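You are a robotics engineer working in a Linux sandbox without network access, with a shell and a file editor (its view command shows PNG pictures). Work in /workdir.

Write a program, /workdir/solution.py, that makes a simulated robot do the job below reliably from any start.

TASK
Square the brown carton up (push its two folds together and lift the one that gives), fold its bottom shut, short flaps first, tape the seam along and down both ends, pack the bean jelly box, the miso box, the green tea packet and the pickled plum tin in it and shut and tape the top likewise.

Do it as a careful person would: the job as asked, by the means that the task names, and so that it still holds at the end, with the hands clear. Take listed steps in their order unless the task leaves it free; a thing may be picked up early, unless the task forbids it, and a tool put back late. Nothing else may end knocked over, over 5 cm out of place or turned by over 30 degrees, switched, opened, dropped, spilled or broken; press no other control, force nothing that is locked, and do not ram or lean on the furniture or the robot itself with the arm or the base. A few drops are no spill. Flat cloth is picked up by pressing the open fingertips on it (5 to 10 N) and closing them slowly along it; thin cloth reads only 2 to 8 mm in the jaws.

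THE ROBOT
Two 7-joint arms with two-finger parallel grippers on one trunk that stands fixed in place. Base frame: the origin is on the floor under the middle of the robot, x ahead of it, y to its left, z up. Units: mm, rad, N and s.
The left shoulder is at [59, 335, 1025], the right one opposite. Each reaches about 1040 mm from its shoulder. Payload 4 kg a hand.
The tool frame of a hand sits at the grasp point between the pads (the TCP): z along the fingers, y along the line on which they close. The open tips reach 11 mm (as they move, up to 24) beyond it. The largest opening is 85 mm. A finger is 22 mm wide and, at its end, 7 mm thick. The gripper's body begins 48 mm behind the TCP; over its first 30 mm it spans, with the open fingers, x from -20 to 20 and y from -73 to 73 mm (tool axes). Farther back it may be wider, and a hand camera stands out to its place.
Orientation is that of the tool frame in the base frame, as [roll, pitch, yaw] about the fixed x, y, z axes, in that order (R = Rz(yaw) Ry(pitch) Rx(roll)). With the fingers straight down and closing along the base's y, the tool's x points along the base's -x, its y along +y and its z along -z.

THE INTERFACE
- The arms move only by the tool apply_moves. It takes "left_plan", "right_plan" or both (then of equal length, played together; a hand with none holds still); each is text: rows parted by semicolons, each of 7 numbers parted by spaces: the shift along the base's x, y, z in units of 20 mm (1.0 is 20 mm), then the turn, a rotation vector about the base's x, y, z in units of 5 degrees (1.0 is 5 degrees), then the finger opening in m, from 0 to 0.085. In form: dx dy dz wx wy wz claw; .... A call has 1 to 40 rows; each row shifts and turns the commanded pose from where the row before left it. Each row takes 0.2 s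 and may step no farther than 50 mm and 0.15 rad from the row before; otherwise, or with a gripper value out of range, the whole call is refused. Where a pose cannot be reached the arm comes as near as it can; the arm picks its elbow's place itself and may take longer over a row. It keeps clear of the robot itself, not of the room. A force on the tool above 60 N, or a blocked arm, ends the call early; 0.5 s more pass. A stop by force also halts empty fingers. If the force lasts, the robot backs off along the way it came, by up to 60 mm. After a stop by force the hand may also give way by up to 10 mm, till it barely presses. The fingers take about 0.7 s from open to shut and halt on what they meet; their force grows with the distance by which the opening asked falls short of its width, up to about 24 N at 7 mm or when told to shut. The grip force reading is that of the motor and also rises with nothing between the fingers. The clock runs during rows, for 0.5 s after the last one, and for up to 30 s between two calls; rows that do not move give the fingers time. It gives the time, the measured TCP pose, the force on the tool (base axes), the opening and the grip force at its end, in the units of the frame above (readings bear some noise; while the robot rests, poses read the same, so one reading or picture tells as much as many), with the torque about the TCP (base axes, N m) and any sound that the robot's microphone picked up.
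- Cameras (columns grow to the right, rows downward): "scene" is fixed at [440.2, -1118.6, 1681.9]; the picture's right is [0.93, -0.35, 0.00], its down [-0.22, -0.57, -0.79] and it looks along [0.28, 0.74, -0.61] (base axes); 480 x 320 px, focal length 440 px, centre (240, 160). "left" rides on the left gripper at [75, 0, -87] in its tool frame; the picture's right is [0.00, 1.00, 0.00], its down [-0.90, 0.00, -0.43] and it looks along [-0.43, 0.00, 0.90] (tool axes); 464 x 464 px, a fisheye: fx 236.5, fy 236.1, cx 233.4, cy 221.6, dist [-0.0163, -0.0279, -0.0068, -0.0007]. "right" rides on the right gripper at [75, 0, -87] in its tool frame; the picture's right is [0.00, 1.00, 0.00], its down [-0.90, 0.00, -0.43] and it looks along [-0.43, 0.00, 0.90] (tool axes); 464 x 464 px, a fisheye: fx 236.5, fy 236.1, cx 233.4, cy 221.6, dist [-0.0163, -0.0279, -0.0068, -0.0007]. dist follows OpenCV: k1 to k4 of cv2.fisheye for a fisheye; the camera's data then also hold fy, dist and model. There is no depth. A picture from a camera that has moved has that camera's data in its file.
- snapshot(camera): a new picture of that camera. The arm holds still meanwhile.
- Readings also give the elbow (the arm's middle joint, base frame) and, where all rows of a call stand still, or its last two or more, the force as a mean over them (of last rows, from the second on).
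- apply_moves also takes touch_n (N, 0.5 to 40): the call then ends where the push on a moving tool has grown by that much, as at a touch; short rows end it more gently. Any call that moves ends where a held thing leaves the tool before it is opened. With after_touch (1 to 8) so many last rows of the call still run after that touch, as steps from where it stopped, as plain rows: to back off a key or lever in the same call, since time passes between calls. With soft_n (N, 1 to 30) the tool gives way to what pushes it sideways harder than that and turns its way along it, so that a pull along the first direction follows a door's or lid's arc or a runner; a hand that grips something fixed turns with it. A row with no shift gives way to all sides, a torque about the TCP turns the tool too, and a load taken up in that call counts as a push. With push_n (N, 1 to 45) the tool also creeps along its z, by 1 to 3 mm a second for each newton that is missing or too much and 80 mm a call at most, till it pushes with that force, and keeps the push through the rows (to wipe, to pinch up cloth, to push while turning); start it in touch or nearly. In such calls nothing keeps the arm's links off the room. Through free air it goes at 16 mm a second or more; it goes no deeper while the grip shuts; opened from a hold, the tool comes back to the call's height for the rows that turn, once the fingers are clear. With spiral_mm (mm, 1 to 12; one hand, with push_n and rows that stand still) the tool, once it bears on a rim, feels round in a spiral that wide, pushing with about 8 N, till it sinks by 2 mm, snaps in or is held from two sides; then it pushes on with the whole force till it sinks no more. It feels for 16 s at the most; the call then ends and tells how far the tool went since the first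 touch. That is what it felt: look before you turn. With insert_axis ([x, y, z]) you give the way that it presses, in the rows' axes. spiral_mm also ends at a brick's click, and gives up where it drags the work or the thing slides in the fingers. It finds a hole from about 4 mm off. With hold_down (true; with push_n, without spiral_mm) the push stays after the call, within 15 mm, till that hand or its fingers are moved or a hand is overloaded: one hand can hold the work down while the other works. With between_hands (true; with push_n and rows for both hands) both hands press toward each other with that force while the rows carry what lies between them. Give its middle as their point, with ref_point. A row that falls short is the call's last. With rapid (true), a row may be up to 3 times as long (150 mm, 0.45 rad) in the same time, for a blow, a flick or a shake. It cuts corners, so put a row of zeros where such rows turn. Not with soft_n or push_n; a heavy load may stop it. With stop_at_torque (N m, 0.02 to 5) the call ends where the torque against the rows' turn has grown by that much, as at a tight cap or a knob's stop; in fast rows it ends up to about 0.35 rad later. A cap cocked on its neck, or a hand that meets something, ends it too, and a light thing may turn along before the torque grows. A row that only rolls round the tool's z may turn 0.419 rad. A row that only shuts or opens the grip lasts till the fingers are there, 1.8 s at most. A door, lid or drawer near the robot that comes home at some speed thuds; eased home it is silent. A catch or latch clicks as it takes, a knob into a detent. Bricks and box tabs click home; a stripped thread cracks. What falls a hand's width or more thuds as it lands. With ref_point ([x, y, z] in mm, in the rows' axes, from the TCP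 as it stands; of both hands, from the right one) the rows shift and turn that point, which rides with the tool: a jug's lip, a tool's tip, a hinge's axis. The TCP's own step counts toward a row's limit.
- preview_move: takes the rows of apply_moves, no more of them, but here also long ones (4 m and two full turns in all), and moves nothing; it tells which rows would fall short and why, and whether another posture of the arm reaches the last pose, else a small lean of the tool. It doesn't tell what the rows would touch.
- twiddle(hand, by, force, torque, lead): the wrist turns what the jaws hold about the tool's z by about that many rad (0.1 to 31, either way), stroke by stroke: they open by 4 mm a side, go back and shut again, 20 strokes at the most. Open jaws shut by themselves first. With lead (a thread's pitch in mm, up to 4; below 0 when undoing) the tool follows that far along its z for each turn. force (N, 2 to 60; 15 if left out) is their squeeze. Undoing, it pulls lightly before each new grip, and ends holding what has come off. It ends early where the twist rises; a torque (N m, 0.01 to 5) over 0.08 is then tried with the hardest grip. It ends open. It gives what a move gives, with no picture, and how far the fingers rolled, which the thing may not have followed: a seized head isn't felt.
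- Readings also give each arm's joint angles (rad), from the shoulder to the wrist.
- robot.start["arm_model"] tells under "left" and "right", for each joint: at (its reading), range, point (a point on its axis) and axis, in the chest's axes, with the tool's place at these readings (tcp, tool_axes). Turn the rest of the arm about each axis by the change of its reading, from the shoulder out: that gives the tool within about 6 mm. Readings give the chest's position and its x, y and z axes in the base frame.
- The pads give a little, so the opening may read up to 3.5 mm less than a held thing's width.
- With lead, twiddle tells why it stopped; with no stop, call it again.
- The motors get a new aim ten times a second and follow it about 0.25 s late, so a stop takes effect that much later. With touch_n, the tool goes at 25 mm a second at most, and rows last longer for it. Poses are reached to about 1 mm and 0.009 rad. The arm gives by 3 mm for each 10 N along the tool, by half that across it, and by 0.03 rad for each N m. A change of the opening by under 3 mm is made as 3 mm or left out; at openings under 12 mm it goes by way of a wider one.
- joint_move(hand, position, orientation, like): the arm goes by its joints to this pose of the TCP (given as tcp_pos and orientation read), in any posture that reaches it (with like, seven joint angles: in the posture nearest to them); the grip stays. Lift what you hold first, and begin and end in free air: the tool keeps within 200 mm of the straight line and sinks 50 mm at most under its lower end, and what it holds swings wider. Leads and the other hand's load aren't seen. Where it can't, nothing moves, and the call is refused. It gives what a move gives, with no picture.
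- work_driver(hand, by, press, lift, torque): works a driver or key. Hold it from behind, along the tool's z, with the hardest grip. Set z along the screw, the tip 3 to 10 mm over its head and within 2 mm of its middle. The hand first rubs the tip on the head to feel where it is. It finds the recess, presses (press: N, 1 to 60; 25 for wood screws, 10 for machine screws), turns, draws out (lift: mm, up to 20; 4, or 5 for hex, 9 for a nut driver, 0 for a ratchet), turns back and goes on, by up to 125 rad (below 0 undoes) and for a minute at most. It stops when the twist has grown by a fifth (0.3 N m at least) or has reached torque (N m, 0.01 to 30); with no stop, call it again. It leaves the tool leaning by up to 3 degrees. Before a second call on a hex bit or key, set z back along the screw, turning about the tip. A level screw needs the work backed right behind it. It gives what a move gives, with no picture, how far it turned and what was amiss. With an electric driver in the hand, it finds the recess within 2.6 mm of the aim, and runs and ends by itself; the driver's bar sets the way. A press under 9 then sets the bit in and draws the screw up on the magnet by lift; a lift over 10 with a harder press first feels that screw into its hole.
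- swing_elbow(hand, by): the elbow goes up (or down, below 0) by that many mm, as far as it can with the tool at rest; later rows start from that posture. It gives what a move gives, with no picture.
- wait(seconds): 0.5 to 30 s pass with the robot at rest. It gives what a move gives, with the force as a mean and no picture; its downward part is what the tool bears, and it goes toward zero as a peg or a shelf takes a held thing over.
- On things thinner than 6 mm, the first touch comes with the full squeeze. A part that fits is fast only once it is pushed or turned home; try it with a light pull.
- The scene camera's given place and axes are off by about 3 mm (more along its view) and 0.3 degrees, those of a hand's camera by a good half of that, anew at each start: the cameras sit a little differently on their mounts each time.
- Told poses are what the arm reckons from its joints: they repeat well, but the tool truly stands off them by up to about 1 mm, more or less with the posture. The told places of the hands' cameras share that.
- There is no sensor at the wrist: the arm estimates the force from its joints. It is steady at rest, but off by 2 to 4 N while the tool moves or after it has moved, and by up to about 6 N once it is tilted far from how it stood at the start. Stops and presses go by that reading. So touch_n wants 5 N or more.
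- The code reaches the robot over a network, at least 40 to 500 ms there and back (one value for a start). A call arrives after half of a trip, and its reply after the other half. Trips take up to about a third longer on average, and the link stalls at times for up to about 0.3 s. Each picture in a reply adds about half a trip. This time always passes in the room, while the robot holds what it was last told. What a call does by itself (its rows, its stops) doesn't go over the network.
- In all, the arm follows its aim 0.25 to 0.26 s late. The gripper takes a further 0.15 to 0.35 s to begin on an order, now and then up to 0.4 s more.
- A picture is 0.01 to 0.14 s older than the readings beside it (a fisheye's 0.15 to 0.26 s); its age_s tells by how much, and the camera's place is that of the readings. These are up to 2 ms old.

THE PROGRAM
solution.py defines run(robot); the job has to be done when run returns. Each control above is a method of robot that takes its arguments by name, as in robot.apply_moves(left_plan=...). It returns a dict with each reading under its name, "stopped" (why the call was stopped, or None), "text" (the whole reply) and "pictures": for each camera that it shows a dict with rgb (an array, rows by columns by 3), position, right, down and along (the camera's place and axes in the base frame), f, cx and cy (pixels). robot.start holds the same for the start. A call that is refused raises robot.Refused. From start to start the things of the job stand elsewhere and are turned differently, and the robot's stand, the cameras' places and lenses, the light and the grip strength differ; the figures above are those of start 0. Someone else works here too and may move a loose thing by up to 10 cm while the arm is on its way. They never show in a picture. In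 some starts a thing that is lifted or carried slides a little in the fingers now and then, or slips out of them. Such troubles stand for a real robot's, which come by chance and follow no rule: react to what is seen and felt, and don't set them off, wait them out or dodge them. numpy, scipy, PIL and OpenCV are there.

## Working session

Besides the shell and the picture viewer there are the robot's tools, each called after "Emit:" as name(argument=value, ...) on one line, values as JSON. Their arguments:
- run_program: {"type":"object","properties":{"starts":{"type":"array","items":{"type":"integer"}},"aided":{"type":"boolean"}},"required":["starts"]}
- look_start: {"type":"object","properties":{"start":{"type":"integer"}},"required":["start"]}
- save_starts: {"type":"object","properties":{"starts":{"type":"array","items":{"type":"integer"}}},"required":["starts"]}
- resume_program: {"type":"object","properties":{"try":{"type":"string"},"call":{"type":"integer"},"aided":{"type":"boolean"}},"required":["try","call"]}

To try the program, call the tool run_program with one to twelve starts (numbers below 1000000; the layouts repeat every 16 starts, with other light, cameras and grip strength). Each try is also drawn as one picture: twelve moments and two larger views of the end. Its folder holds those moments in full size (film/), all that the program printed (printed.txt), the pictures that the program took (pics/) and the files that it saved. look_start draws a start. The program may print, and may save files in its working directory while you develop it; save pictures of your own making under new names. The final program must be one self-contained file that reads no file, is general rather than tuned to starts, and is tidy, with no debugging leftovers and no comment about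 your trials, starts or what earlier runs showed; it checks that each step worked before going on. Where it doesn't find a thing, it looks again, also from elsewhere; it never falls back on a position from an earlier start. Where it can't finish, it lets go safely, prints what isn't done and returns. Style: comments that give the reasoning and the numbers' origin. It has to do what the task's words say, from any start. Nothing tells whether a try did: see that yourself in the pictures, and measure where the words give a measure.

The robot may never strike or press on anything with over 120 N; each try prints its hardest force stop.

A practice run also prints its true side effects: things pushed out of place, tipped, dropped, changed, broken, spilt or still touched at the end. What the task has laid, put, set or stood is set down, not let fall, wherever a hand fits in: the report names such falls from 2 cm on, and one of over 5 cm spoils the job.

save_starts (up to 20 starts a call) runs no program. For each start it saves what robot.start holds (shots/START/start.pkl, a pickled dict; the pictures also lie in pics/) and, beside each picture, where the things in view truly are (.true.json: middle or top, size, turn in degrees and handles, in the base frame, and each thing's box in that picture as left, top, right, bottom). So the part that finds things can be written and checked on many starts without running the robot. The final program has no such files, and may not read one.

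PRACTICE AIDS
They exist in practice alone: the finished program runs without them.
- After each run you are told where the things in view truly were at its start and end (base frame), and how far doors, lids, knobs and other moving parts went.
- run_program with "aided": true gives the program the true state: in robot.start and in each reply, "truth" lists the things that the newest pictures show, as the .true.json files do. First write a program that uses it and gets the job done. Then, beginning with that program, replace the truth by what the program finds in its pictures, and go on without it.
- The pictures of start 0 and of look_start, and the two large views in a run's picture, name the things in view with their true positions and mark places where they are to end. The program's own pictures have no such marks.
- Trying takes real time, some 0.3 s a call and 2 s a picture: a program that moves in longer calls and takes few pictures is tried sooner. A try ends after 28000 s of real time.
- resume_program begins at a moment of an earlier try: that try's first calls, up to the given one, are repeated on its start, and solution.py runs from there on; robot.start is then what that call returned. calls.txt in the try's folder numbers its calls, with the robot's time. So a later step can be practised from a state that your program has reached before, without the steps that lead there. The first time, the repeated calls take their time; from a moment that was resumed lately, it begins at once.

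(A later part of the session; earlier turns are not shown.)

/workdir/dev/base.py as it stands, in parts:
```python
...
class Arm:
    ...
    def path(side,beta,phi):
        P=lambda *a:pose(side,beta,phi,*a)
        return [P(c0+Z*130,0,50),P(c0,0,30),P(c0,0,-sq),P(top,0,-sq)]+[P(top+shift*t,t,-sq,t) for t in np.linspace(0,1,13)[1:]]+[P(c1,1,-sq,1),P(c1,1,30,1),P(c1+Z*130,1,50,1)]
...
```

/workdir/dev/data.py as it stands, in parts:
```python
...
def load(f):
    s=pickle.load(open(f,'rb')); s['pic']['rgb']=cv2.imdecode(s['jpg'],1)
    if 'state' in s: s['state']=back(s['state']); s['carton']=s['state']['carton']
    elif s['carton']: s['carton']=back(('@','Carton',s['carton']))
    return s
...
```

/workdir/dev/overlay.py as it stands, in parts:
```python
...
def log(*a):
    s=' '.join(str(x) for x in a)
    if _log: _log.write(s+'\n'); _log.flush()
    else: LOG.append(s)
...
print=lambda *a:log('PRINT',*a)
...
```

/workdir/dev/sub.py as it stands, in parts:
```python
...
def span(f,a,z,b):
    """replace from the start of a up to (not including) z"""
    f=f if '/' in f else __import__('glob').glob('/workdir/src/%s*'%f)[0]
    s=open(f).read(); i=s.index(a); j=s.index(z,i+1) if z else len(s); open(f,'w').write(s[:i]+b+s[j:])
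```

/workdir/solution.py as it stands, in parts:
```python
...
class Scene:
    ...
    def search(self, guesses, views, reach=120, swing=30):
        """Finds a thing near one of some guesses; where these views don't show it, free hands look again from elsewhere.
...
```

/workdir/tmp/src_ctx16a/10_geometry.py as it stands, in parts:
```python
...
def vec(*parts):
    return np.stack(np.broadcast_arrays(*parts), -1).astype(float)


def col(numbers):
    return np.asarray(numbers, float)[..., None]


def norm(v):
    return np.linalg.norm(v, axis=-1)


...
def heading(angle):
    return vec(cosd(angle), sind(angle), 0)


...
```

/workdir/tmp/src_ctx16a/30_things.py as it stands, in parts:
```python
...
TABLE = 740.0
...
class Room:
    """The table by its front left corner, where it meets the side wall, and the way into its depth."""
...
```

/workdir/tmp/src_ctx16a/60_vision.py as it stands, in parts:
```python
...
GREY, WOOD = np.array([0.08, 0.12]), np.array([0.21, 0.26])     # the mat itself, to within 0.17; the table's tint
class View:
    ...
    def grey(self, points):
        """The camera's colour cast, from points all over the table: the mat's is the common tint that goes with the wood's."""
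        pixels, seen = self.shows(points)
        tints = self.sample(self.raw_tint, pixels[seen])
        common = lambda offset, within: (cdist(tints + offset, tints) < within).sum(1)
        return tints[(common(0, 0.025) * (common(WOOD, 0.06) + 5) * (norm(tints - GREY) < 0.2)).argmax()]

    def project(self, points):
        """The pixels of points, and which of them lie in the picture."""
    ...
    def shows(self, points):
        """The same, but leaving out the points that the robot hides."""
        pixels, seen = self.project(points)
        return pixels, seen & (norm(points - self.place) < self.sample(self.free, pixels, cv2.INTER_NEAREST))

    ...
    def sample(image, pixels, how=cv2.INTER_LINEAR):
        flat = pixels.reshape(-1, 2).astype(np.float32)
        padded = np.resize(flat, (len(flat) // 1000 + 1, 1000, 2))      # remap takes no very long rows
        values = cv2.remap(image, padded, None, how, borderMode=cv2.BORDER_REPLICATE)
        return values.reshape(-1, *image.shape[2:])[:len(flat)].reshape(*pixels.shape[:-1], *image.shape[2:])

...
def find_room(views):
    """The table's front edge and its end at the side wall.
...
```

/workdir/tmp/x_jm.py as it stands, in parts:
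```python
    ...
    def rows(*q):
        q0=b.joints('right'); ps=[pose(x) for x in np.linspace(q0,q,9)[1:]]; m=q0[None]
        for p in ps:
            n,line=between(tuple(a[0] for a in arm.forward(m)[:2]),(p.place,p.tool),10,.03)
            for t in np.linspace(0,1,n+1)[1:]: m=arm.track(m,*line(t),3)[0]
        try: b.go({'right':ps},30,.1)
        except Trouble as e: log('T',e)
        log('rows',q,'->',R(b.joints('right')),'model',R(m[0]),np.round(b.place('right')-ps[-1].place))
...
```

```bash
cd /workdir; ls runs/078_start618 runs/078_start618/film; cat runs/078_start618/calls.txt | cut -c1-400; sed -n 1,135p src/20_body.py
```

```text
runs/078_start618:
calls.txt
film
film.png
log.txt
pics
printed.txt
solution.py
state00.pkl
state51.pkl
state52.pkl
state53.pkl
state54.pkl
state99.pkl

runs/078_start618/film:
00_0s.png
01_0s.png
02_7s.png
03_7s.png
04_7s.png
05_7s.png
06_17s.png
07_17s.png
08_17s.png
09_17s.png
10_17s.png
11_17s.png
1 4.0 s joint_move
2 7.1 s joint_move
3 10.1 s joint_move
4 17.2 s apply_moves


# ---------------------------------------------------------------------------------------
# The robot's body, as balls: rows of x, y, z, radius, and the room that is wanted round it.
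# ---------------------------------------------------------------------------------------

TIP_WIDTH, TIP_THICK = 22.0, 7.3
WRIST = 310.0               # from the wrist's centre to the TCP, by the arm model
REACH = (245.0, 728.0)      # from the shoulder to the wrist's centre, at the elbow's two limits
BENT = 0.42                 # a wrist that is bent by this much (rad) is well clear of straight


def tip_reach(gap):
    """How far the tips stand beyond the TCP: 11 mm when open, 23.5 when shut, on an arc."""
    return np.interp(gap, [0, 20, 40, 60, 85], [23.5, 23.3, 22, 18.5, 11])


# Tool frame. The camera's outer face (x = 96) and the box opposite (x = -52.5) were measured
# by touch, the rest in pictures of the hand.
HAND_BODY = np.array(
    [(0, y, -64, 19, 10) for y in (-18, 0, 18)]
    + [(0, 0, -102, 34, 14), (0, 0, -130, 38, 16), (0, 0, -165, 44, 20), (56, 0, -112, 17, 14)]
    + [(x, y, z, 9, 10) for x, z in ((70, -90), (87, -91), (87, -107)) for y in (-12, 12)]
    + [(-42, y, z, 10.5, 10) for y in (-15, 15) for z in (-93, -110)]
    + [(x, y, -152, 24, 14) for x, y in ((58, -34), (58, 0), (58, 34), (28, -28), (28, 28))]
    + [(0, 0, z, 47, 25) for z in (-205, -250)], float)


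def hand_balls(gap):
    """The hand at an opening. The tips' balls are mere points, as tips are meant to touch."""
    end, pad = tip_reach(gap), gap / 2 + TIP_THICK / 2
    crank = np.interp(gap, [0, 40, 60, 85], [39, 18, 8, -7])    # the linkage's first link, 32 mm long
    knuckle, knuckle_z = 30.6 + 31.7 * cosd(crank), -83.5 + 31.7 * sind(crank)
    joint, joint_z = gap / 2 + 25, end - 51
    finger = [(7.3, pad, end - 3.7, 0, 3.6), (7.3, pad, end - 15, 2, 3.6), (7.3, pad + 1, end - 28, 4, 3.6),
              (6, pad + 7, end - 40, 8, 5), (7, joint, joint_z, 7, 7),
              (7, (joint + knuckle) / 2, (joint_z + knuckle_z) / 2, 7, 8), (7, knuckle, knuckle_z, 7, 8)]
    both = [(sx * x, sy * y, z, r, room) for x, y, z, r, room in finger for sx in (-1, 1) for sy in (-1, 1)]
    return np.vstack([both, HAND_BODY])


# The links: (from joint, to joint, share of the way, radius, room). The elbow wants the most
# room, since the robot picks its place itself and may differ a little from the plan.
LINKS = np.array([(1, 3, 0.4, 52, 25), (1, 3, 0.6, 48, 30), (1, 3, 0.8, 52, 40), (1, 3, 1.0, 64, 45),
                  (3, 5, 0.3, 50, 40), (3, 5, 0.55, 48, 35), (3, 5, 0.8, 48, 30), (3, 5, 1.0, 55, 30)])


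class Arm:
    """One arm's kinematics, for many postures at once."""

    def __init__(self, start, hand):
        model = start["arm_model"][hand]
        chest = np.array(start["chest position"], float)
        axes = Rotation.from_matrix(np.array(start["chest axes"], float).T).as_matrix()
        self.at = np.array(model["at"])
        self.low, self.high = np.array(model["range"]).T
        self.points = np.array(model["point"]) @ axes.T + chest
        self.axes = unit(np.array(model["axis"]) @ axes.T)
        self.tcp = axes @ np.array(model["tcp"]) + chest
        self.tool = axes @ Rotation.from_matrix(np.array(model["tool_axes"]).T).as_matrix()
        self.shoulder = self.points[1]
        self.load = np.zeros((0, 5))    # what the hand holds, as balls in the tool frame

    def forward(self, q):
        """The TCP, the tool's axes, and a point on and the direction of each joint's axis."""
        spins = turn(self.axes, np.degrees(q - self.at))
        spin, shift = np.tile(np.eye(3), (len(q), 1, 1)), np.zeros((len(q), 3))
        points, axes = np.empty((2, len(q), 7, 3))
        for i in range(7):
            points[:, i], axes[:, i] = spin @ self.points[i] + shift, spin @ self.axes[i]
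            spin = spin @ spins[:, i]
            shift = points[:, i] - spin @ self.points[i]
        return spin @ self.tcp + shift, spin @ self.tool, points, axes

    def track(self, q, place, tool, rounds, damping=1e-4):
        """Goes to a pose with the least joint motion, as the robot does in its rows.

        Gives the postures, what is left of the error (mm; a rad counts as 300), and the joints' places.
        """
        for left in range(rounds, -1, -1):
            now, axes, points, joint_axes = self.forward(q)
            spin = tool @ flip(axes)
            skew = (spin - flip(spin))[:, [2, 0, 1], [1, 2, 0]] / 2
            angle = np.arctan2(norm(skew), (np.trace(spin, axis1=1, axis2=2) - 1) / 2)
            error = np.hstack([(place - now) / 1000, 0.3 * skew * col(angle / (norm(skew) + 1e-9))])
            if not left:
                return q, norm(error) * 1000, points
            jac = np.concatenate([np.cross(joint_axes, now[:, None] - points) / 1000, joint_axes * 0.3], 2)
            step = apply(jac, np.linalg.solve(flip(jac) @ jac + damping * np.eye(6), col(error))[..., 0])
            q = q + step * np.minimum(1, 0.6 / (np.abs(step).max(1, keepdims=True) + 1e-9))

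    def stretch(self, place, tool):
        """How well a pose lies within reach: 1 is comfortable, 0 is at the limit."""
        span = norm(place - WRIST * tool[..., 2] - self.shoulder)
        return np.minimum((REACH[1] - span) / 30, (span - REACH[0]) / 40)

    def ease(self, q, through=False):
        """The same for the joints' limits and the straight postures, which the robot doesn't like to pass."""
        limits = np.delete(np.minimum(q - self.low, self.high - q), 3, 1) / (0.4, 0.3, 0.4, 0.4, 0.2, 0.5)
        return np.min([limits.min(1), np.abs(q[:, 5]) / 0.3 + through, q[:, 1] / 0.15, q[:, 3] / 0.15], 0)

    @staticmethod
    def elbow_rise(points):
        """How far the elbow stands above the line from shoulder to wrist. joint_move shuns less than 35 mm."""
        line, upper = unit(points[:, 5] - points[:, 1]), points[:, 3] - points[:, 1]
        return upper[:, 2] - line[:, 2] * dot(upper, line)

    def elbow_swing(self, points):
        """How far (degrees) the elbow has swung outward about that line."""
        line, upper = unit(points[:, 5] - points[:, 1]), points[:, 3] - points[:, 1]
        across = unit(np.cross(Z, line))
        return np.degrees(np.arctan2(dot(upper, across) * np.sign(self.shoulder[1]), dot(upper, np.cross(line, across))))

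    def spare(self, points, place):
        """The torque (N m) that the shoulder has left. With the arm's masses (kg) put at the elbow, the wrist
        and the TCP, it sags from 34 on; that takes the tape gun's 0.4 kg at the end of a nearly level arm.
        """
        elbow, wrist, tcp = points[:, 3] - self.shoulder, points[:, 5] - self.shoulder, place - self.shoulder
        return 34 - 9.81e-3 * dot(2.0 * elbow + 1.9 * wrist + (1.5 if len(self.load) else 1.1) * tcp, unit(level(elbow)))

    def hand(self, gap):
        return np.vstack([hand_balls(gap), self.load])

    @staticmethod
    def links(points):
        a, b = LINKS[:, :2].astype(int).T
        return points[:, a] + (points[:, b] - points[:, a]) * LINKS[:, 2:3]

    def body(self, q, gap):
        """The centres of all balls for each posture (links first), and their radius and room."""
        place, tool, points, _ = self.forward(q)
        hand = self.hand(gap)
        centres = np.concatenate([self.links(points), place[:, None] + hand[:, :3] @ flip(tool)], 1)
        return centres, np.vstack([LINKS[:, 3:], hand[:, 3:]])
```

View /workdir/runs/078_start618/film.png

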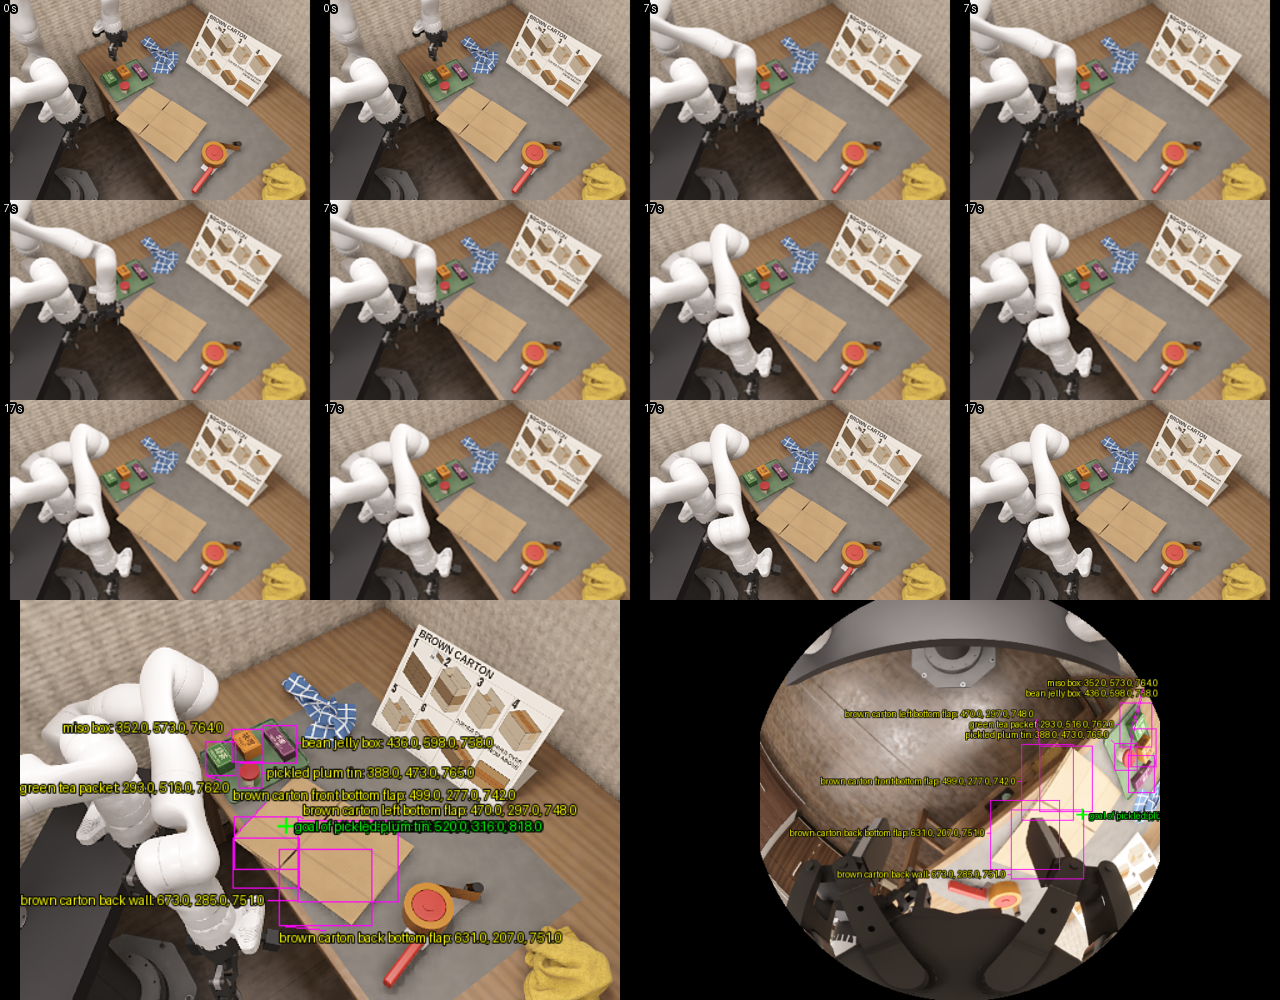

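```bash
cd /workdir; python3 - <<'E'
import pickle
k,s,st=pickle.load(open('runs/078_start618/state51.pkl','rb'))
r=s['room'][2]; print(r['corner'],r['yaw'])
import json; print(json.load(open('dev/layouts/10.json'))['room'])
E
ls runs/078_start618/pics; cat src/60_vision.py; grep -n "class Room" -A45 src/30_things.py
```

```text
[663.58002098  58.19412137 740.        ] -47.0
[[49.0, 656.0, 740], 44.0]
000_left.json
000_left.png
000_right.json
000_right.png
000_scene.json
000_scene.png


# ---------------------------------------------------------------------------------------
# Seeing
# ---------------------------------------------------------------------------------------

# A tint is (log red/green, log green/blue) less that of the grey mat, which takes out shade and colour cast.
# For each colour, as measured in pictures: its tint's direction, how far that may be off, and its least size.
COLOURS = {"card": (60, 24, 0.16), "orange": (54, 18, 0.3), "red": (-1, 18, 0.28), "purple": (-38, 16, 0.2),
           "green": (136, 36, 0.08), "deep green": (133, 18, 0.3)}
GREY, WOOD = np.array([0.08, 0.12]), np.array([0.21, 0.26])     # the mat itself, to within 0.17; the table's tint


class View:
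    """A picture, its camera, and how far along each pixel's ray the robot is in the way."""

    def __init__(self, picture, robot_balls=(), grey=GREY):
        self.rgb = np.asarray(picture["rgb"])[..., :3].astype(np.float32)
        self.place = np.array(picture["position"], float)
        self.axes = np.column_stack([picture[k] for k in ("right", "down", "along")]).astype(float)
        self.focal = np.array([picture["f"], picture.get("fy", picture["f"])])
        self.middle = np.array([picture["cx"], picture["cy"]]) - 0.5    # counted from the first pixel's middle
        self.dist = np.array(picture["dist"]) if picture.get("model") == "fisheye" else None

        # The cameras squeeze what is nearly white together; the second term draws it apart again.
        smooth = cv2.GaussianBlur(self.rgb, (0, 0), 0.9)
        logs = np.log(smooth + 6) - 0.15 * np.log(1.04 - smooth / 255)
        self.raw_tint = logs[..., :2] - logs[..., 1:]
        self.against(grey)
        # Shadows have edges too, so brightness counts for less than tint.
        features = np.dstack([self.raw_tint, logs.mean(2) / 3])
        self.slopes = np.gradient(features, axis=1), np.gradient(features, axis=0)

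        self.free = np.full(self.rgb.shape[:2], 1e4, np.float32)
        for *centre, radius in sorted(robot_balls, key=lambda ball: -norm(ball[:3] - self.place)):
            away, radius = norm(centre - self.place), max(radius + 4, 8)
            if (centre - self.place) @ self.axes[:, 2] > radius + 15:
                pixel = self.project(np.array(centre))[0]
                cv2.circle(self.free, pixel.astype(int), int(1.1 * self.focal[0] * np.arcsin(radius / away)), away - radius, -1)

    def against(self, grey):
        """Works out how much each pixel is like each colour, given the mat's own tint."""
        self.tint = (self.raw_tint - grey).astype(np.float32)
        size, hue = norm(self.tint), bearing(self.tint)
        self.like = {name: np.clip((width - np.abs(hue - middle)) / 8 + 0.5, 0, 1) * np.clip(1.5 * size / least - 1, 0, 1)
                     for name, (middle, width, least) in COLOURS.items()}
        return self

    def grey(self, points):
        """The camera's colour cast, from points all over the table: the mat's is the common tint that goes with the wood's."""
        pixels, seen = self.shows(points)
        tints = self.sample(self.raw_tint, pixels[seen])
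        common = lambda offset, within: (cdist(tints + offset, tints) < within).sum(1)
        return tints[(common(0, 0.025) * (common(WOOD, 0.06) + 5) * (norm(tints - GREY) < 0.2)).argmax()]

    def project(self, points):
        """The pixels of points, and which of them lie in the picture."""
        local = (points - self.place) @ self.axes
        if self.dist is None:
            plane, ahead = local[..., :2] / np.maximum(local[..., 2:], 1), local[..., 2] > 1
        else:
            off = norm(local[..., :2]) + 1e-9
            angle = np.arctan2(off, local[..., 2])
            bent = angle * (1 + np.polyval(np.append(self.dist[::-1], 0), angle ** 2))
            plane, ahead = local[..., :2] * col(bent / off), angle < 1.06    # beyond, the lens's rim is dark
        pixels = self.middle + self.focal * plane
        return pixels, ahead & (pixels > 1).all(-1) & (pixels < np.array(self.rgb.shape[1::-1]) - 2).all(-1)

    def shows(self, points):
        """The same, but leaving out the points that the robot hides."""
        pixels, seen = self.project(points)
        return pixels, seen & (norm(points - self.place) < self.sample(self.free, pixels, cv2.INTER_NEAREST))

    @staticmethod
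    def sample(image, pixels, how=cv2.INTER_LINEAR):
        flat = pixels.reshape(-1, 2).astype(np.float32)
        padded = np.resize(flat, (len(flat) // 1000 + 1, 1000, 2))      # remap takes no very long rows
        values = cv2.remap(image, padded, None, how, borderMode=cv2.BORDER_REPLICATE)
        return values.reshape(-1, *image.shape[2:])[:len(flat)].reshape(*pixels.shape[:-1], *image.shape[2:])

    def likeness(self, pixels, colours):
        """How much the pixels have their colours, which are given along the last axis."""
        like = np.zeros(pixels.shape[:-1])
        for name in set(colours) & set(COLOURS):
            like[..., colours == name] = self.sample(self.like[name], pixels[..., colours == name, :])
        return like

    def cast(self, points, solids):
        """For the rays through points: how far they go till they meet a block, which that is, and its face's normal."""
        axes = solids[:, 3:12].reshape(-1, 3, 3).astype(np.float32)
        start = apply(flip(axes), self.place - solids[:, :3]).T[:, :, None].astype(np.float32)
        way = axes.transpose(2, 0, 1) @ unit(points - self.place).T.astype(np.float32) + 1e-9
        half = np.copysign(solids[:, 12:].T[:, :, None].astype(np.float32), way)
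        enter = (-half - start) / way
        reach = np.where((enter.max(0) < ((half - start) / way).min(0)) & (enter.max(0) > 0), enter.max(0), 1e4)
        first, each = reach.argmin(0), np.arange(len(points))
        return reach[first, each], first, axes[first, :, enter[:, first, each].argmax(0)]


def on_blocks(solids, which, local):
    """Points that are given in their blocks' own frames."""
    return solids[which, :3] + apply(solids[which, 3:12].reshape(-1, 3, 3), local)


def block_edges(solids, step):
    """Points along all edges that aren't very short: their block, their place in its frame, and the edge's direction there."""
    found = []
    for k, half in enumerate(solids[:, 12:]):
        for axis in np.flatnonzero(half > 2.5):
            count = int(np.ceil(2 * half[axis] / step))
            found += [(k, *np.roll((t, a, b), axis) * half, *np.eye(3)[axis])
                      for t in (2 * np.arange(count) + 1) / count - 1 for a in (-1, 1) for b in (-1, 1)]
    found = np.array(found)
    return found[:, 0].astype(int), found[:, 1:4], found[:, 4:]


class Fit:
    """Lays a model over the edges in some views.

    model(numbers) gives its blocks, and colours one colour for each block. The numbers are
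    sought within about spread of those at the start; others are blocks that may hide it.
    """

    OFFSETS = np.arange(-20, 20.1, 0.5)     # mm to either side of an edge of the model

    def __init__(self, views, model, colours, start, spread, others, random):
        self.views, self.model, self.colours, self.others = views, model, np.append(colours, "none"), others
        self.numbers, spread = np.array(start, float), np.array(spread, float)
        solids = model(self.numbers)
        self.edges = block_edges(solids, np.clip(np.ptp(corners(solids), axis=(0, 1)).max() / 22, 5, 14))
        for share, blurs in ((1, (5, 3.5, 2.5, 2)), (0.25, (2, 1.5, 1.5))):
            slopes, marks = self.marks(spread)
            self.support = self.worth = self.grasp = 0.0
            if len(marks) < 10:
                return
            best, each = np.zeros((1, len(spread))), np.arange(len(marks))
            for k, blur in enumerate(blurs):
                blurred = np.minimum(marks @ np.exp(-(self.OFFSETS[:, None] - self.OFFSETS) ** 2 / (2 * blur ** 2)), 1)
                steps = best[random.integers(len(best), size=500)]
                steps[20:] += random.normal(0, share * 0.5 ** k, (480, len(spread)))
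                found = blurred[each, np.clip(np.rint(steps @ slopes * 2).astype(int) + 40, 0, 80)]
                # What the views don't tell stays as it was.
                order = np.argsort(dot(*[steps + (self.numbers - start) / spread] * 2) - found.sum(1))[:12]
                best, found = steps[order], found[order[0]]
            self.numbers = self.numbers + best[:4].mean(0) * spread
        self.support, self.worth = found.mean(), (found - 0.25).sum()
        # How many edge points hold it in the way in which it is least sure; a round thing's turn doesn't count.
        levers = np.array([slope / np.abs(slope).max() for slope in slopes[:3] if np.abs(slope).max() > 1.2])
        self.grasp = np.linalg.eigvalsh(levers * found @ levers.T)[0]

    def convincing(self, support=0.44):
        """Right fits have 0.44 to 0.9 of their edges borne out; wrong ones that line up with some of them, about 0.35."""
        return self.support > support and self.worth > 12 and self.grasp > 2.5

    def marks(self, spread):
        """For each edge point in view: how each number shifts it, and how well the picture's edges beside it would suit."""
        which, local, direction = self.edges
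        solids = self.model(self.numbers)
        points = on_blocks(solids, which, local)
        ways = on_blocks(solids, which, local + direction) - points
        shifts = np.array([on_blocks(self.model(self.numbers + step / 20), which, local) - points for step in np.diag(spread)]) * 20
        everything, slopes, marks = np.vstack([solids, self.others]), [np.zeros((len(spread), 0))], [np.zeros((0, 81))]
        for view in self.views:
            sideways, away = np.cross(ways, unit(points - view.place)), norm(points - view.place)
            use = np.flatnonzero(view.shows(points)[1] & (norm(sideways) > 0.4) & (away > 60) & (away < 800))
            use = use[view.cast(points[use], everything)[0] > away[use] - 2.5]
            # An edge shows where the rays on its two sides meet different colours, slopes or depths.
            sideways = unit(sideways[use])
            (far, one, face), (other_far, two, other_face) = (view.cast(points[use] + sideways * s, everything) for s in (-1.7, 1.7))
            colours = [self.colours[np.where(f < 1e4, np.minimum(k, len(solids)), -1)] for f, k in ((far, one), (other_far, two))]
            real = (colours[0] != colours[1]) | (colours[0] != "none") & ((np.abs(dot(face, other_face)) < 0.8) | (np.abs(far - other_far) > 25))
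            use, sideways = use[real], sideways[real]
            if not len(use):
                continue
            pixels, seen = view.shows(points[use] + self.OFFSETS[:, None, None] * sideways)
            normal = unit(pixels[41] - pixels[39])
            steep = norm(sum(view.sample(slope, pixels) * normal[:, k:k + 1] for k, slope in enumerate(view.slopes)))
            mark = steep ** 2 / (steep ** 2 + 0.015 ** 2) * seen * (steep > np.roll(steep, 1, 0)) * (steep >= np.roll(steep, -1, 0))
            for side, own, beside in ((-1, colours[0][real], colours[1][real]), (1, colours[1][real], colours[0][real])):
                like = view.likeness(pixels + normal * side * 2.5, np.where(own == "none", beside, own))
                mark *= np.where(own == "none", 1 - 0.5 * like, 0.25 + 0.75 * like)
            slopes.append(dot(shifts[:, use], sideways))
            marks.append(mark.T)
        return np.hstack(slopes), np.vstack(marks)


def likely_places(views, solids, colours, centre, reach, swing, random, count):
    """Distinct shifts (up to reach) and turns about centre (up to swing) that fill the blocks' outline, and no more, with their colours."""
    areas, size = solids[:, 12] * solids[:, 13], norm(level(corners(solids) - centre)).mean() / 2
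    which = random.choice(len(solids), 200, p=areas / areas.sum())
    points = on_blocks(solids, which, (solids[which, 12:] + size / 2) * random.uniform(-1, 1, (200, 3)))
    hits = [view.cast(points, solids)[:2] for view in views]
    expected = [(np.where(far < 1e4, 1, -1), np.array(colours)[np.where(far < 1e4, first, which)]) for far, first in hits]

    def rate(moves, some=200):
        placed = centre + level(moves)[:, None] + (points[:some] - centre) @ flip(turn(Z, moves[:, 2]))
        return sum((seen * (view.likeness(pixels, colour[:some]) - 0.5)) @ sign[:some]
                   for view, (sign, colour) in zip(views, expected) for pixels, seen in [view.shows(placed)])

    moves = random.uniform(-1, 1, (4000, 3)) * (reach, reach, swing)
    rates, chosen = rate(moves, 70), []
    for _ in range(count):
        best = moves[rates.argmax()]
        rates[norm((moves - best) * (1, 1, np.radians(size))) < 0.7 * size] = -np.inf
        for step in size / np.array([4, 6, 10, 16]):
            tries = best + np.vstack([0 * Z, random.normal(0, step, (40, 3)) * (1, 1, np.degrees(1 / size))])
            best = tries[rate(tries).argmax()]
        chosen.append(best)
    return chosen


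def find(views, guesses, others, reach, swing, random):
    """The thing that suits the pictures best, and its fit: one of the guesses, shifted up to reach and turned up to swing."""
    def fit(guess, numbers):
        found = Fit(views, lambda n: guess.moved(n).looks(), guess.colours, numbers, (8, 8, 5, 3), others, random)
        return guess.moved(found.numbers), found

    tried = []
    for guess in guesses:
        moves = likely_places(views, guess.looks(), guess.colours, guess.centre, reach, swing, random, 6)
        tried += [fit(guess, (*move, 0)) for move in [0 * Z] + moves]
    # A second fit starts with the right edges in sight, and is no longer drawn toward a poor start.
    expected, *rivals = (fit(thing, np.zeros(4)) for thing, _ in tried[:1] + sorted(tried[1:], key=lambda t: -t[1].worth)[:3])
    rival = max(rivals, key=lambda t: t[1].worth)
    return expected if expected[1].worth > 0.87 * rival[1].worth else rival


def find_room(views):
    """The table's front edge and its end at the side wall.

    The wood is a warmer colour than floor and wall, so in a view from above the two lines are
    those, square to each other, across which the warmth rises the most.
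    """
    step, best = 5, (0, None)
    grid = vec(*np.meshgrid(np.arange(-300, 1500, step), np.arange(-1200, 1200, step), indexing="ij"), TABLE)
    rise, count = 0, 0
    for view in views:
        pixels, seen = view.project(grid)
        colour = cv2.GaussianBlur(view.sample(view.rgb, pixels), (0, 0), 1) + 8
        seen = cv2.erode(seen.astype(np.uint8), np.ones((7, 7)))
        warmth = np.clip(np.log(colour[..., 0] / colour[..., 2]), 0.2, 0.65)
        rise, count = rise + np.stack(np.gradient(warmth), -1) * col(seen), count + seen
    rise = (rise / col(np.maximum(count, 1))).astype(np.float32)
    depth, left = np.meshgrid(np.arange(300, 1250, step), np.arange(-800, 900, step), indexing="ij")
    for yaw in np.arange(-60, 60.1, 1.0):
        deep, leftward = heading(yaw)[:2], heading(yaw + 90)[:2]
        cells = (col(depth) * deep + col(left) * leftward - grid[0, 0, :2]) / step
        turned = cv2.remap(rise, cells[..., ::-1].astype(np.float32), None, cv2.INTER_LINEAR)
        front = np.clip(turned @ deep, -0.03, 0.03)[:80].sum(1)
        row = front.argmax()
        wall = np.clip(-turned @ leftward, -0.03, 0.03)[row:row + 150, 200:].sum(0)
        if front[row] + wall.max() > best[0]:
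            best = front[row] + wall.max(), Room(heading(yaw) * depth[row, 0] + heading(yaw + 90) * left[0, 200 + wall.argmax()], yaw)
    return best[1]
167:class Room:
168-    """The table by its front left corner, where it meets the side wall, and the way into its depth."""
169-
170-    def __init__(self, corner, yaw):
171-        self.corner, self.yaw = level(corner, TABLE), yaw
172-        self.deep, self.leftward = heading(yaw), heading(yaw + 90)
173-        at = lambda depth, left, z: self.corner + self.deep * depth + self.leftward * left + Z * z
174-        self.table = block((1000, 2000, 200), at(500, -1000, -100), yaw)
175-        self.rest = np.vstack([
176-            block((5000, 400, 3000), at(0, 190, 0), yaw),           # the wall, taken 10 mm nearer
177-            block((560, 2000, 640), at(720, -1000, 0), yaw),        # the instruction card and all behind it
178-            block((400, 4000, 3000), at(880, -1000, 0), yaw),       # the back wall
179-            block((1200, 400, 3000), at(400, -1700, 0), yaw),       # the furniture beyond the table's right end
180-            block((4000, 4000, 400), (0, 0, 1900)),                 # nothing is known of what is higher up
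181-            block((170, 380, 80), at(385, -230, 0), yaw),           # the cloth behind the tray
182-            block((400, 440, 1000), (-230, 0, TABLE + 500)),        # the robot's trunk, between its arms
183-            block((320, 910, 200), (0, 0, TABLE - 100)),            # the robot's stand and its arms' feet
184-            block((100, 110, 640), (59, 332, TABLE)), block((100, 110, 640), (59, -332, TABLE))])
185-
186-    def depth(self, points):
187-        return (points - self.corner) @ self.deep
```

```bash
cd /workdir; cat runs/078_start618/pics/000_scene.json; cat > tmp/rooms.py <<'E'
import sys,glob,json,re,os,pickle; sys.path.insert(0,'/workdir/dev'); os.environ['OMP_NUM_THREADS']='1'
import numpy as np, cv2, build
G={}; exec(compile(build.dev(99,verbose=False,mock=True),'sol','exec'),G)
def starts():
    S={}
    for d in sorted(glob.glob('/workdir/runs/*_start*/pics'))+glob.glob('/workdir/shots/*/pics'):
        n=int(re.search(r'(\d+)/pics',d).group(1))
        if n in S or not os.path.exists(d+'/000_scene.png') or not os.path.exists(d+'/000_left.png'): continue
        if 'runs' in d and "RESUME=''" not in open(d+'/../solution.py').read(): continue
        S[n]=d
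    return S
def views(d):
    V=[]
    for c in('scene','left','right'):
        j=json.load(open(f'{d}/000_{c}.json')); j['rgb']=cv2.imread(f'{d}/000_{c}.png')[...,::-1]; V.append(G['View'](j))
    return V
def one(a):
    n,d=a; r=G['find_room'](views(d)); L=json.load(open(f'/workdir/dev/layouts/{n%16}.json'))['room']
    return n,n%16,np.round(r.corner-L[0]).astype(int)[:2].tolist(),r.yaw-L[1],getattr(r,'info','')
if __name__=='__main__':
    from multiprocessing import Pool
    S=starts(); print(len(S))
    for r in Pool(2).imap(one,sorted(S.items(),key=lambda a:a[0]%16)):
        if max(map(abs,r[2]))>14 or abs(r[3])>1.5 or len(sys.argv)>1: print(*r)
E
ls shots/200 shots/200/pics | head -20; time python3 tmp/rooms.py
```

```text
{"position": [727.5, -336.2, 1916.6], "right": [0.9822, 0.188, 0.0], "down": [0.1552, -0.8107, -0.5645], "along": [-0.1061, 0.5544, -0.8254], "f": 439.6, "cx": 240.0, "cy": 160.0, "age_s": 0.074}shots/200:
pics
start.pkl

shots/200/pics:
000_left.json
000_left.png
000_left.true.json
000_right.json
000_right.png
000_right.true.json
000_scene.json
000_scene.png
000_scene.true.jsonTraceback (most recent call last):
  File "/workdir/tmp/rooms.py", line 22, in <module>
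    S=starts(); print(len(S))
  File "/workdir/tmp/rooms.py", line 9, in starts
    if 'runs' in d and "RESUME=''" not in open(d+'/../solution.py').read(): continue
                                          ~~~~^^^^^^^^^^^^^^^^^^^^^
FileNotFoundError: [Errno 2] No such file or directory: '/workdir/runs/002_start1/pics/../solution.py'

real	0m1.886s
user	0m1.088s
sys	0m0.197s
```

```bash
cd /workdir; sed -i "s#if 'runs' in d and \"RESUME=''\" not in open(d+'/../solution.py').read(): continue#if 'runs' in d and (not os.path.exists(d+'/../solution.py') or \"RESUME=''\" not in open(d+'/../solution.py').read()): continue#" tmp/rooms.py; time python3 tmp/rooms.py
```

```text
96
1 1 [12, 13] -2.0 
499 3 [17, -9] -1.0 
103 7 [-14, -28] 1.0 
104 8 [1, -15] -1.0 
408 8 [8, -16] -1.0 
216 8 [7, -30] -1.0 
505 9 [17, -3] -1.0 
201 9 [17, -3] -1.0 
106 10 [-9, 22] 0.0 
410 10 [-11, 22] -1.0 
506 10 [-18, 29] -1.0 
618 10 [615, -598] -91.0 
107 11 [0, 21] -1.0 
507 11 [3, 31] -2.0 
619 11 [-10, 18] -1.0 
219 11 [3, 31] -2.0 
203 11 [18, -11] -1.0 
300 12 [14, -14] -2.0 
508 12 [15, -2] -1.0 
204 12 [15, -2] -1.0 
109 13 [50, 56] 0.0 
301 13 [5, -16] 1.0 
509 13 [20, -7] 0.0 
621 13 [5, -16] 1.0 
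205 13 [-2, -16] 1.0 
415 15 [-13, -22] 1.0 
511 15 [1, -21] 0.0 
real	0m55.621s
user	1m39.108s
sys	0m4.114s
```

Emit:
save_starts(starts=[714,715,717,707,712,716,730,731,733,723,728,732,746,747,749,762,763,765,778,794])

```text
shots/714: start.pkl, pics/000_scene.true.json, pics/000_right.true.json, pics/000_left.true.json
shots/715: start.pkl, pics/000_scene.true.json, pics/000_right.true.json, pics/000_left.true.json
shots/717: start.pkl, pics/000_scene.true.json, pics/000_right.true.json, pics/000_left.true.json
shots/707: start.pkl, pics/000_scene.true.json, pics/000_right.true.json, pics/000_left.true.json
shots/712: start.pkl, pics/000_scene.true.json, pics/000_right.true.json, pics/000_left.true.json
shots/716: start.pkl, pics/000_scene.true.json, pics/000_right.true.json, pics/000_left.true.json
shots/730: start.pkl, pics/000_scene.true.json, pics/000_right.true.json, pics/000_left.true.json
shots/731: start.pkl, pics/000_scene.true.json, pics/000_right.true.json, pics/000_left.true.json
shots/733: start.pkl, pics/000_scene.true.json, pics/000_right.true.json, pics/000_left.true.json
shots/723: start.pkl, pics/000_scene.true.json, pics/000_right.true.json, pics/000_left.true.json
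shots/728: start.pkl, pics/000_scene.true.json, pics/000_right.true.json, pics/000_left.true.json
shots/732: start.pkl, pics/000_scene.true.json, pics/000_right.true.json, pics/000_left.true.json
shots/746: start.pkl, pics/000_scene.true.json, pics/000_right.true.json, pics/000_left.true.json
shots/747: start.pkl, pics/000_scene.true.json, pics/000_right.true.json, pics/000_left.true.json
shots/749: start.pkl, pics/000_scene.true.json, pics/000_right.true.json, pics/000_left.true.json
shots/762: start.pkl, pics/000_scene.true.json, pics/000_right.true.json, pics/000_left.true.json
shots/763: start.pkl, pics/000_scene.true.json, pics/000_right.true.json, pics/000_left.true.json
shots/765: start.pkl, pics/000_scene.true.json, pics/000_right.true.json, pics/000_left.true.json
shots/778: start.pkl, pics/000_scene.true.json, pics/000_right.true.json, pics/000_left.true.json
shots/794: start.pkl, pics/000_scene.true.json, pics/000_right.true.json, pics/000_left.true.json
```

```bash
cd /workdir; cat > tmp/rooms2.py <<'E'
import sys; sys.path.insert(0,'/workdir/tmp')
from rooms import *
S=starts(); rows=[]
for n in map(int,sys.argv[1:]):
    V=views(S[n]); step=5
    grid=G['vec'](*np.meshgrid(np.arange(-300,1500,step),np.arange(-1200,1200,step),indexing='ij'),740.)
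    ims=[]
    for v in V:
        px,seen=v.project(grid); c=v.sample(v.rgb,px)*seen[...,None]; ims.append(c[::-1,::-1,::-1])
    rows.append(np.hstack(ims))
cv2.imwrite('/workdir/tmp/m.png',np.vstack(rows))
E
python3 tmp/rooms2.py 618 109 507
```

```text
[ WARN:0@2.385] global loadsave.cpp:1063 imwrite_ Unsupported depth image for selected encoder is fallbacked to CV_8U.
```

View /workdir/tmp/m.png

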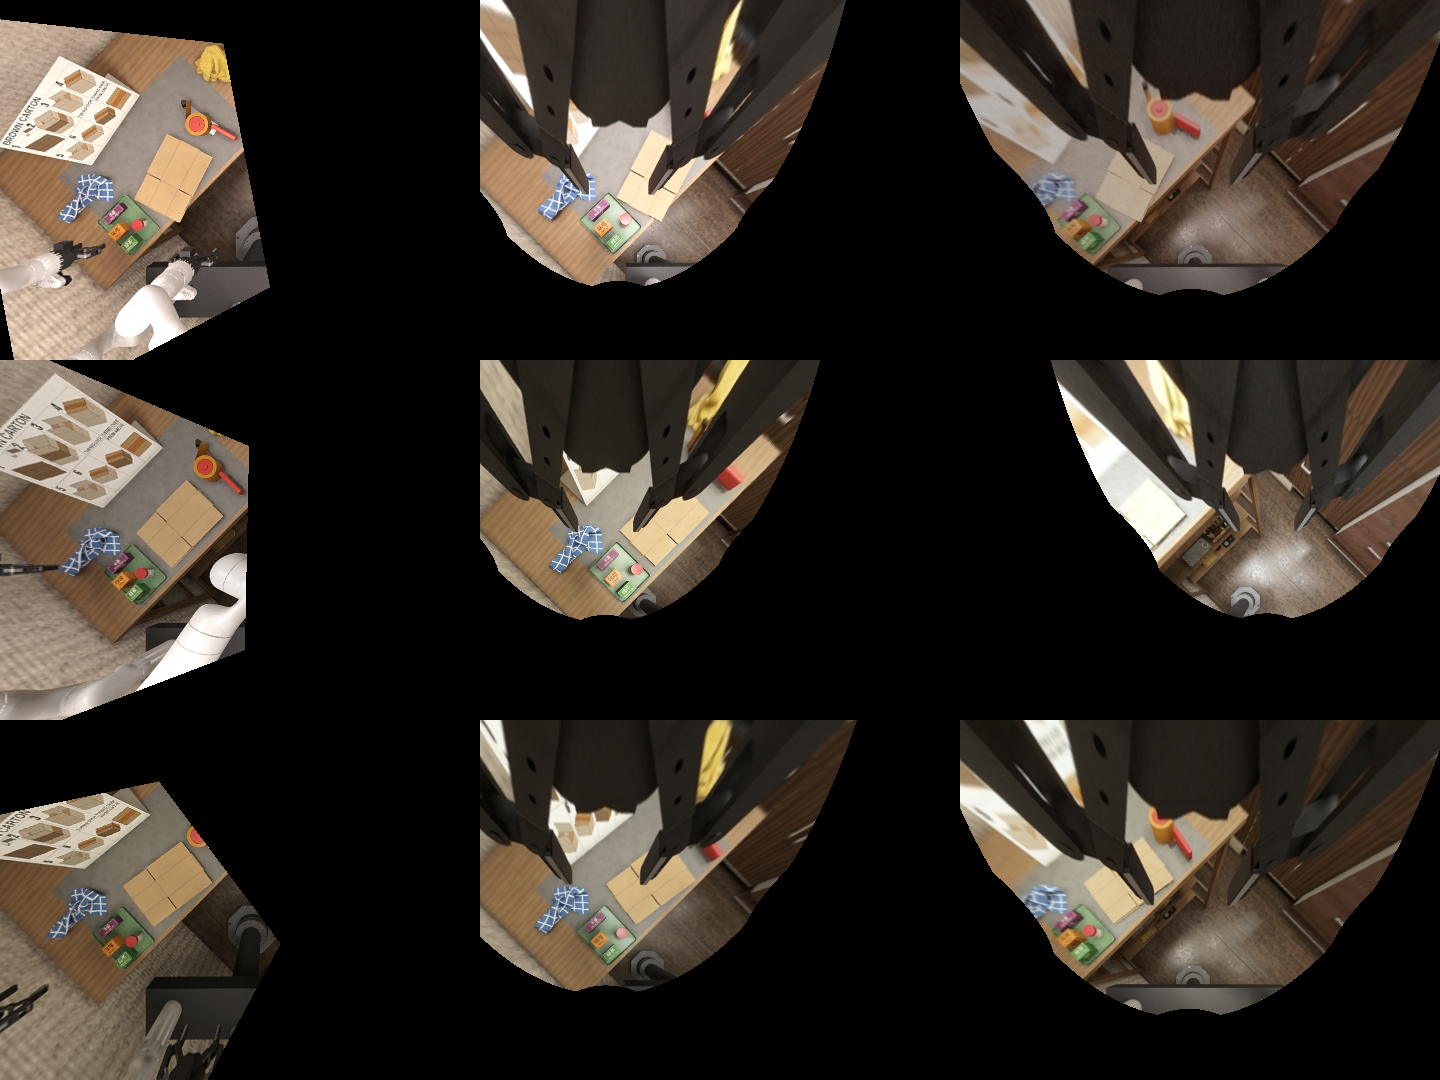

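```bash
cd /workdir; python3 - <<'E'
import json,numpy as np
for i in range(16):
    L=json.load(open(f'dev/layouts/{i}.json')); c,y=L['room']; t=np.array(L['T']['green tray']['centre'])-c; a=np.radians(y)
    print(i,round(t[0]*np.cos(a)+t[1]*np.sin(a)),round(-t[0]*np.sin(a)+t[1]*np.cos(a)),y,end=' | ')
E
python3 - <<'E'
import sys; sys.path.insert(0,'/workdir/dev')
from sub import *
span('60','def find_room(views):','    return best[1]','''def find_room(views):
    """The table's front edge and its end at the side wall.

    The wood is a warmer colour than floor and wall, so in a view from above the two lines are those,
    square to each other, across which the warmth rises the most. The tray, the one green thing, lies near both.
    """
    step, best = 5, (-np.inf, None)
    grid = vec(*np.meshgrid(np.arange(-300, 1500, step), np.arange(-1200, 1200, step), indexing="ij"), TABLE)
    shown = [(view, *view.project(grid)) for view in views]
    green = sum(view.sample(view.like["green"], pixels) * seen * (view.sample(view.rgb, pixels)[..., 1] > 60) for view, pixels, seen in shown)
    tray = grid.reshape(-1, 3)[cv2.GaussianBlur(green, (0, 0), 80 / step).argmax()]
    rise, count = 0, 0
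    for view, pixels, seen in shown:
        colour = cv2.GaussianBlur(view.sample(view.rgb, pixels), (0, 0), 1) + 8
        about = grid[::3, ::3][norm(grid[::3, ::3] - tray) < 450]
        cast = view.grey(about).sum() if view.shows(about)[1].sum() > 300 else GREY.sum()
        seen = cv2.erode(seen.astype(np.uint8), np.ones((7, 7)))
        warmth = np.clip(np.log(colour[..., 0] / colour[..., 2]) - cast, 0, WOOD.sum())
        rise, count = rise + np.stack(np.gradient(warmth), -1) * col(seen), count + seen
    rise = (rise / col(np.maximum(count, 1))).astype(np.float32)
    depth, left = np.meshgrid(np.arange(-330, 700, step), np.arange(-1000, 600, step), indexing="ij")
    for yaw in np.arange(-60, 60.1, 1.0):
        deep, leftward = heading(yaw), heading(yaw + 90)
        places = tray + col(depth) * deep + col(left) * leftward
        turned = cv2.remap(rise, ((places - grid[0, 0]) / step)[..., 1::-1].astype(np.float32), None, cv2.INTER_LINEAR)
        front = np.clip(turned @ deep[:2], -0.03, 0.03)[:50].sum(1)
        row = front.argmax()
        wall = np.clip(-turned @ leftward[:2], -0.03, 0.03)[row:row + 150, -80:].sum(0)
        if front[row] + wall.max() > best[0]:
            best = front[row] + wall.max(), Room(places[row, wall.argmax() - 80], yaw)
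''')
E
tail -8 src/60_vision.py; cat dev/sub.py; time python3 tmp/rooms.py
```

```text
0 163 -324 0.0 | 1 162 -278 0.0 | 2 135 -307 -1.0 | 3 155 -277 -45.0 | 4 166 -325 -1.0 | 5 151 -335 -1.0 | 6 151 -345 -1.0 | 7 147 -315 -1.0 | 8 164 -262 -45.0 | 9 162 -360 0.0 | 10 156 -311 44.0 | 11 160 -335 45.0 | 12 153 -320 -45.0 | 13 162 -345 43.0 | 14 163 -344 0.0 | 15 156 -370 -1.0 |         places = tray + col(depth) * deep + col(left) * leftward
        turned = cv2.remap(rise, ((places - grid[0, 0]) / step)[..., 1::-1].astype(np.float32), None, cv2.INTER_LINEAR)
        front = np.clip(turned @ deep[:2], -0.03, 0.03)[:50].sum(1)
        row = front.argmax()
        wall = np.clip(-turned @ leftward[:2], -0.03, 0.03)[row:row + 150, -80:].sum(0)
        if front[row] + wall.max() > best[0]:
            best = front[row] + wall.max(), Room(places[row, wall.argmax() - 80], yaw)
    return best[1]
def sub(f,a,b,n=1):
    f=f if '/' in f else __import__('glob').glob('/workdir/src/%s*'%f)[0]
    s=open(f).read(); assert s.count(a)>=1,(f,a[:80]); open(f,'w').write(s.replace(a,b) if n==0 else s.replace(a,b,n))
def span(f,a,z,b):
    """replace from the start of a up to (not including) z"""
    f=f if '/' in f else __import__('glob').glob('/workdir/src/%s*'%f)[0]
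    s=open(f).read(); i=s.index(a); j=s.index(z,i+1) if z else len(s); open(f,'w').write(s[:i]+b+s[j:])
116
499 3 [19, -10] -1.0 
611 3 [19, 9] -1.0 
214 6 [-16, 8] 1.0 
103 7 [-14, -28] 1.0 
104 8 [0, -16] -1.0 
728 8 [14, -18] -1.0 
712 8 [1, -21] -1.0 
216 8 [8, -26] -1.0 
106 10 [-4, 20] 0.0 
410 10 [-3, 35] -1.0 
506 10 [-14, 25] -1.0 
618 10 [-72, -83] 4.0 
730 10 [-9, 15] 0.0 
778 10 [-7, 15] 0.0 
714 10 [-13, 17] 0.0 
202 10 [-2, 21] -1.0 
794 10 [-9, 15] 0.0 
746 10 [-6, 16] 0.0 
107 11 [2, 17] -1.0 
315 11 [-2, 25] -2.0 
507 11 [3, 30] -2.0 
219 11 [1, 31] -2.0 
747 11 [4, 15] -1.0 
203 11 [22, -11] -1.0 
731 11 [3, 25] -2.0 
763 11 [2, 19] -1.0 
300 12 [12, -14] -2.0 
204 12 [18, -2] -1.0 
109 13 [34, 11] 3.0 
301 13 [5, -18] 1.0 
509 13 [18, -5] 0.0 
621 13 [3, -16] 1.0 
717 13 [39, 6] 3.0 
765 13 [-1, -33] 2.0 
415 15 [-13, -22] 1.0 
511 15 [-13, -27] 1.0 
15 15 [-2, -15] 0.0 
real	1m22.545s
user	2m31.953s
sys	0m7.153s
```

```bash
cd /workdir; cat > tmp/rooms3.py <<'E'
import sys; sys.path.insert(0,'/workdir/tmp')
from rooms import *
S=starts(); rows=[]
for n in map(int,sys.argv[1:]):
    V=views(S[n]); c,y=json.load(open(f'/workdir/dev/layouts/{n%16}.json'))['room']
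    d,l=np.meshgrid(np.arange(300,-200,-4),np.arange(200,-1300,-4),indexing='ij')
    grid=np.array(c)+d[...,None]*G['heading'](y)+l[...,None]*G['heading'](y+90); ims=[]
    for v in V:
        px,seen=v.project(grid); im=(v.sample(v.rgb,px)*seen[...,None])[...,::-1].astype(np.uint8).copy(); im[75,::6]=(255,0,0); im[::6,50]=(255,0,0); ims.append(im)
    rows.append(np.hstack(ims))
cv2.imwrite('/workdir/tmp/m.png',np.vstack(rows))
E
python3 tmp/rooms3.py 618 410 507 109 717 103 216 511
```

```text
(no output)
```

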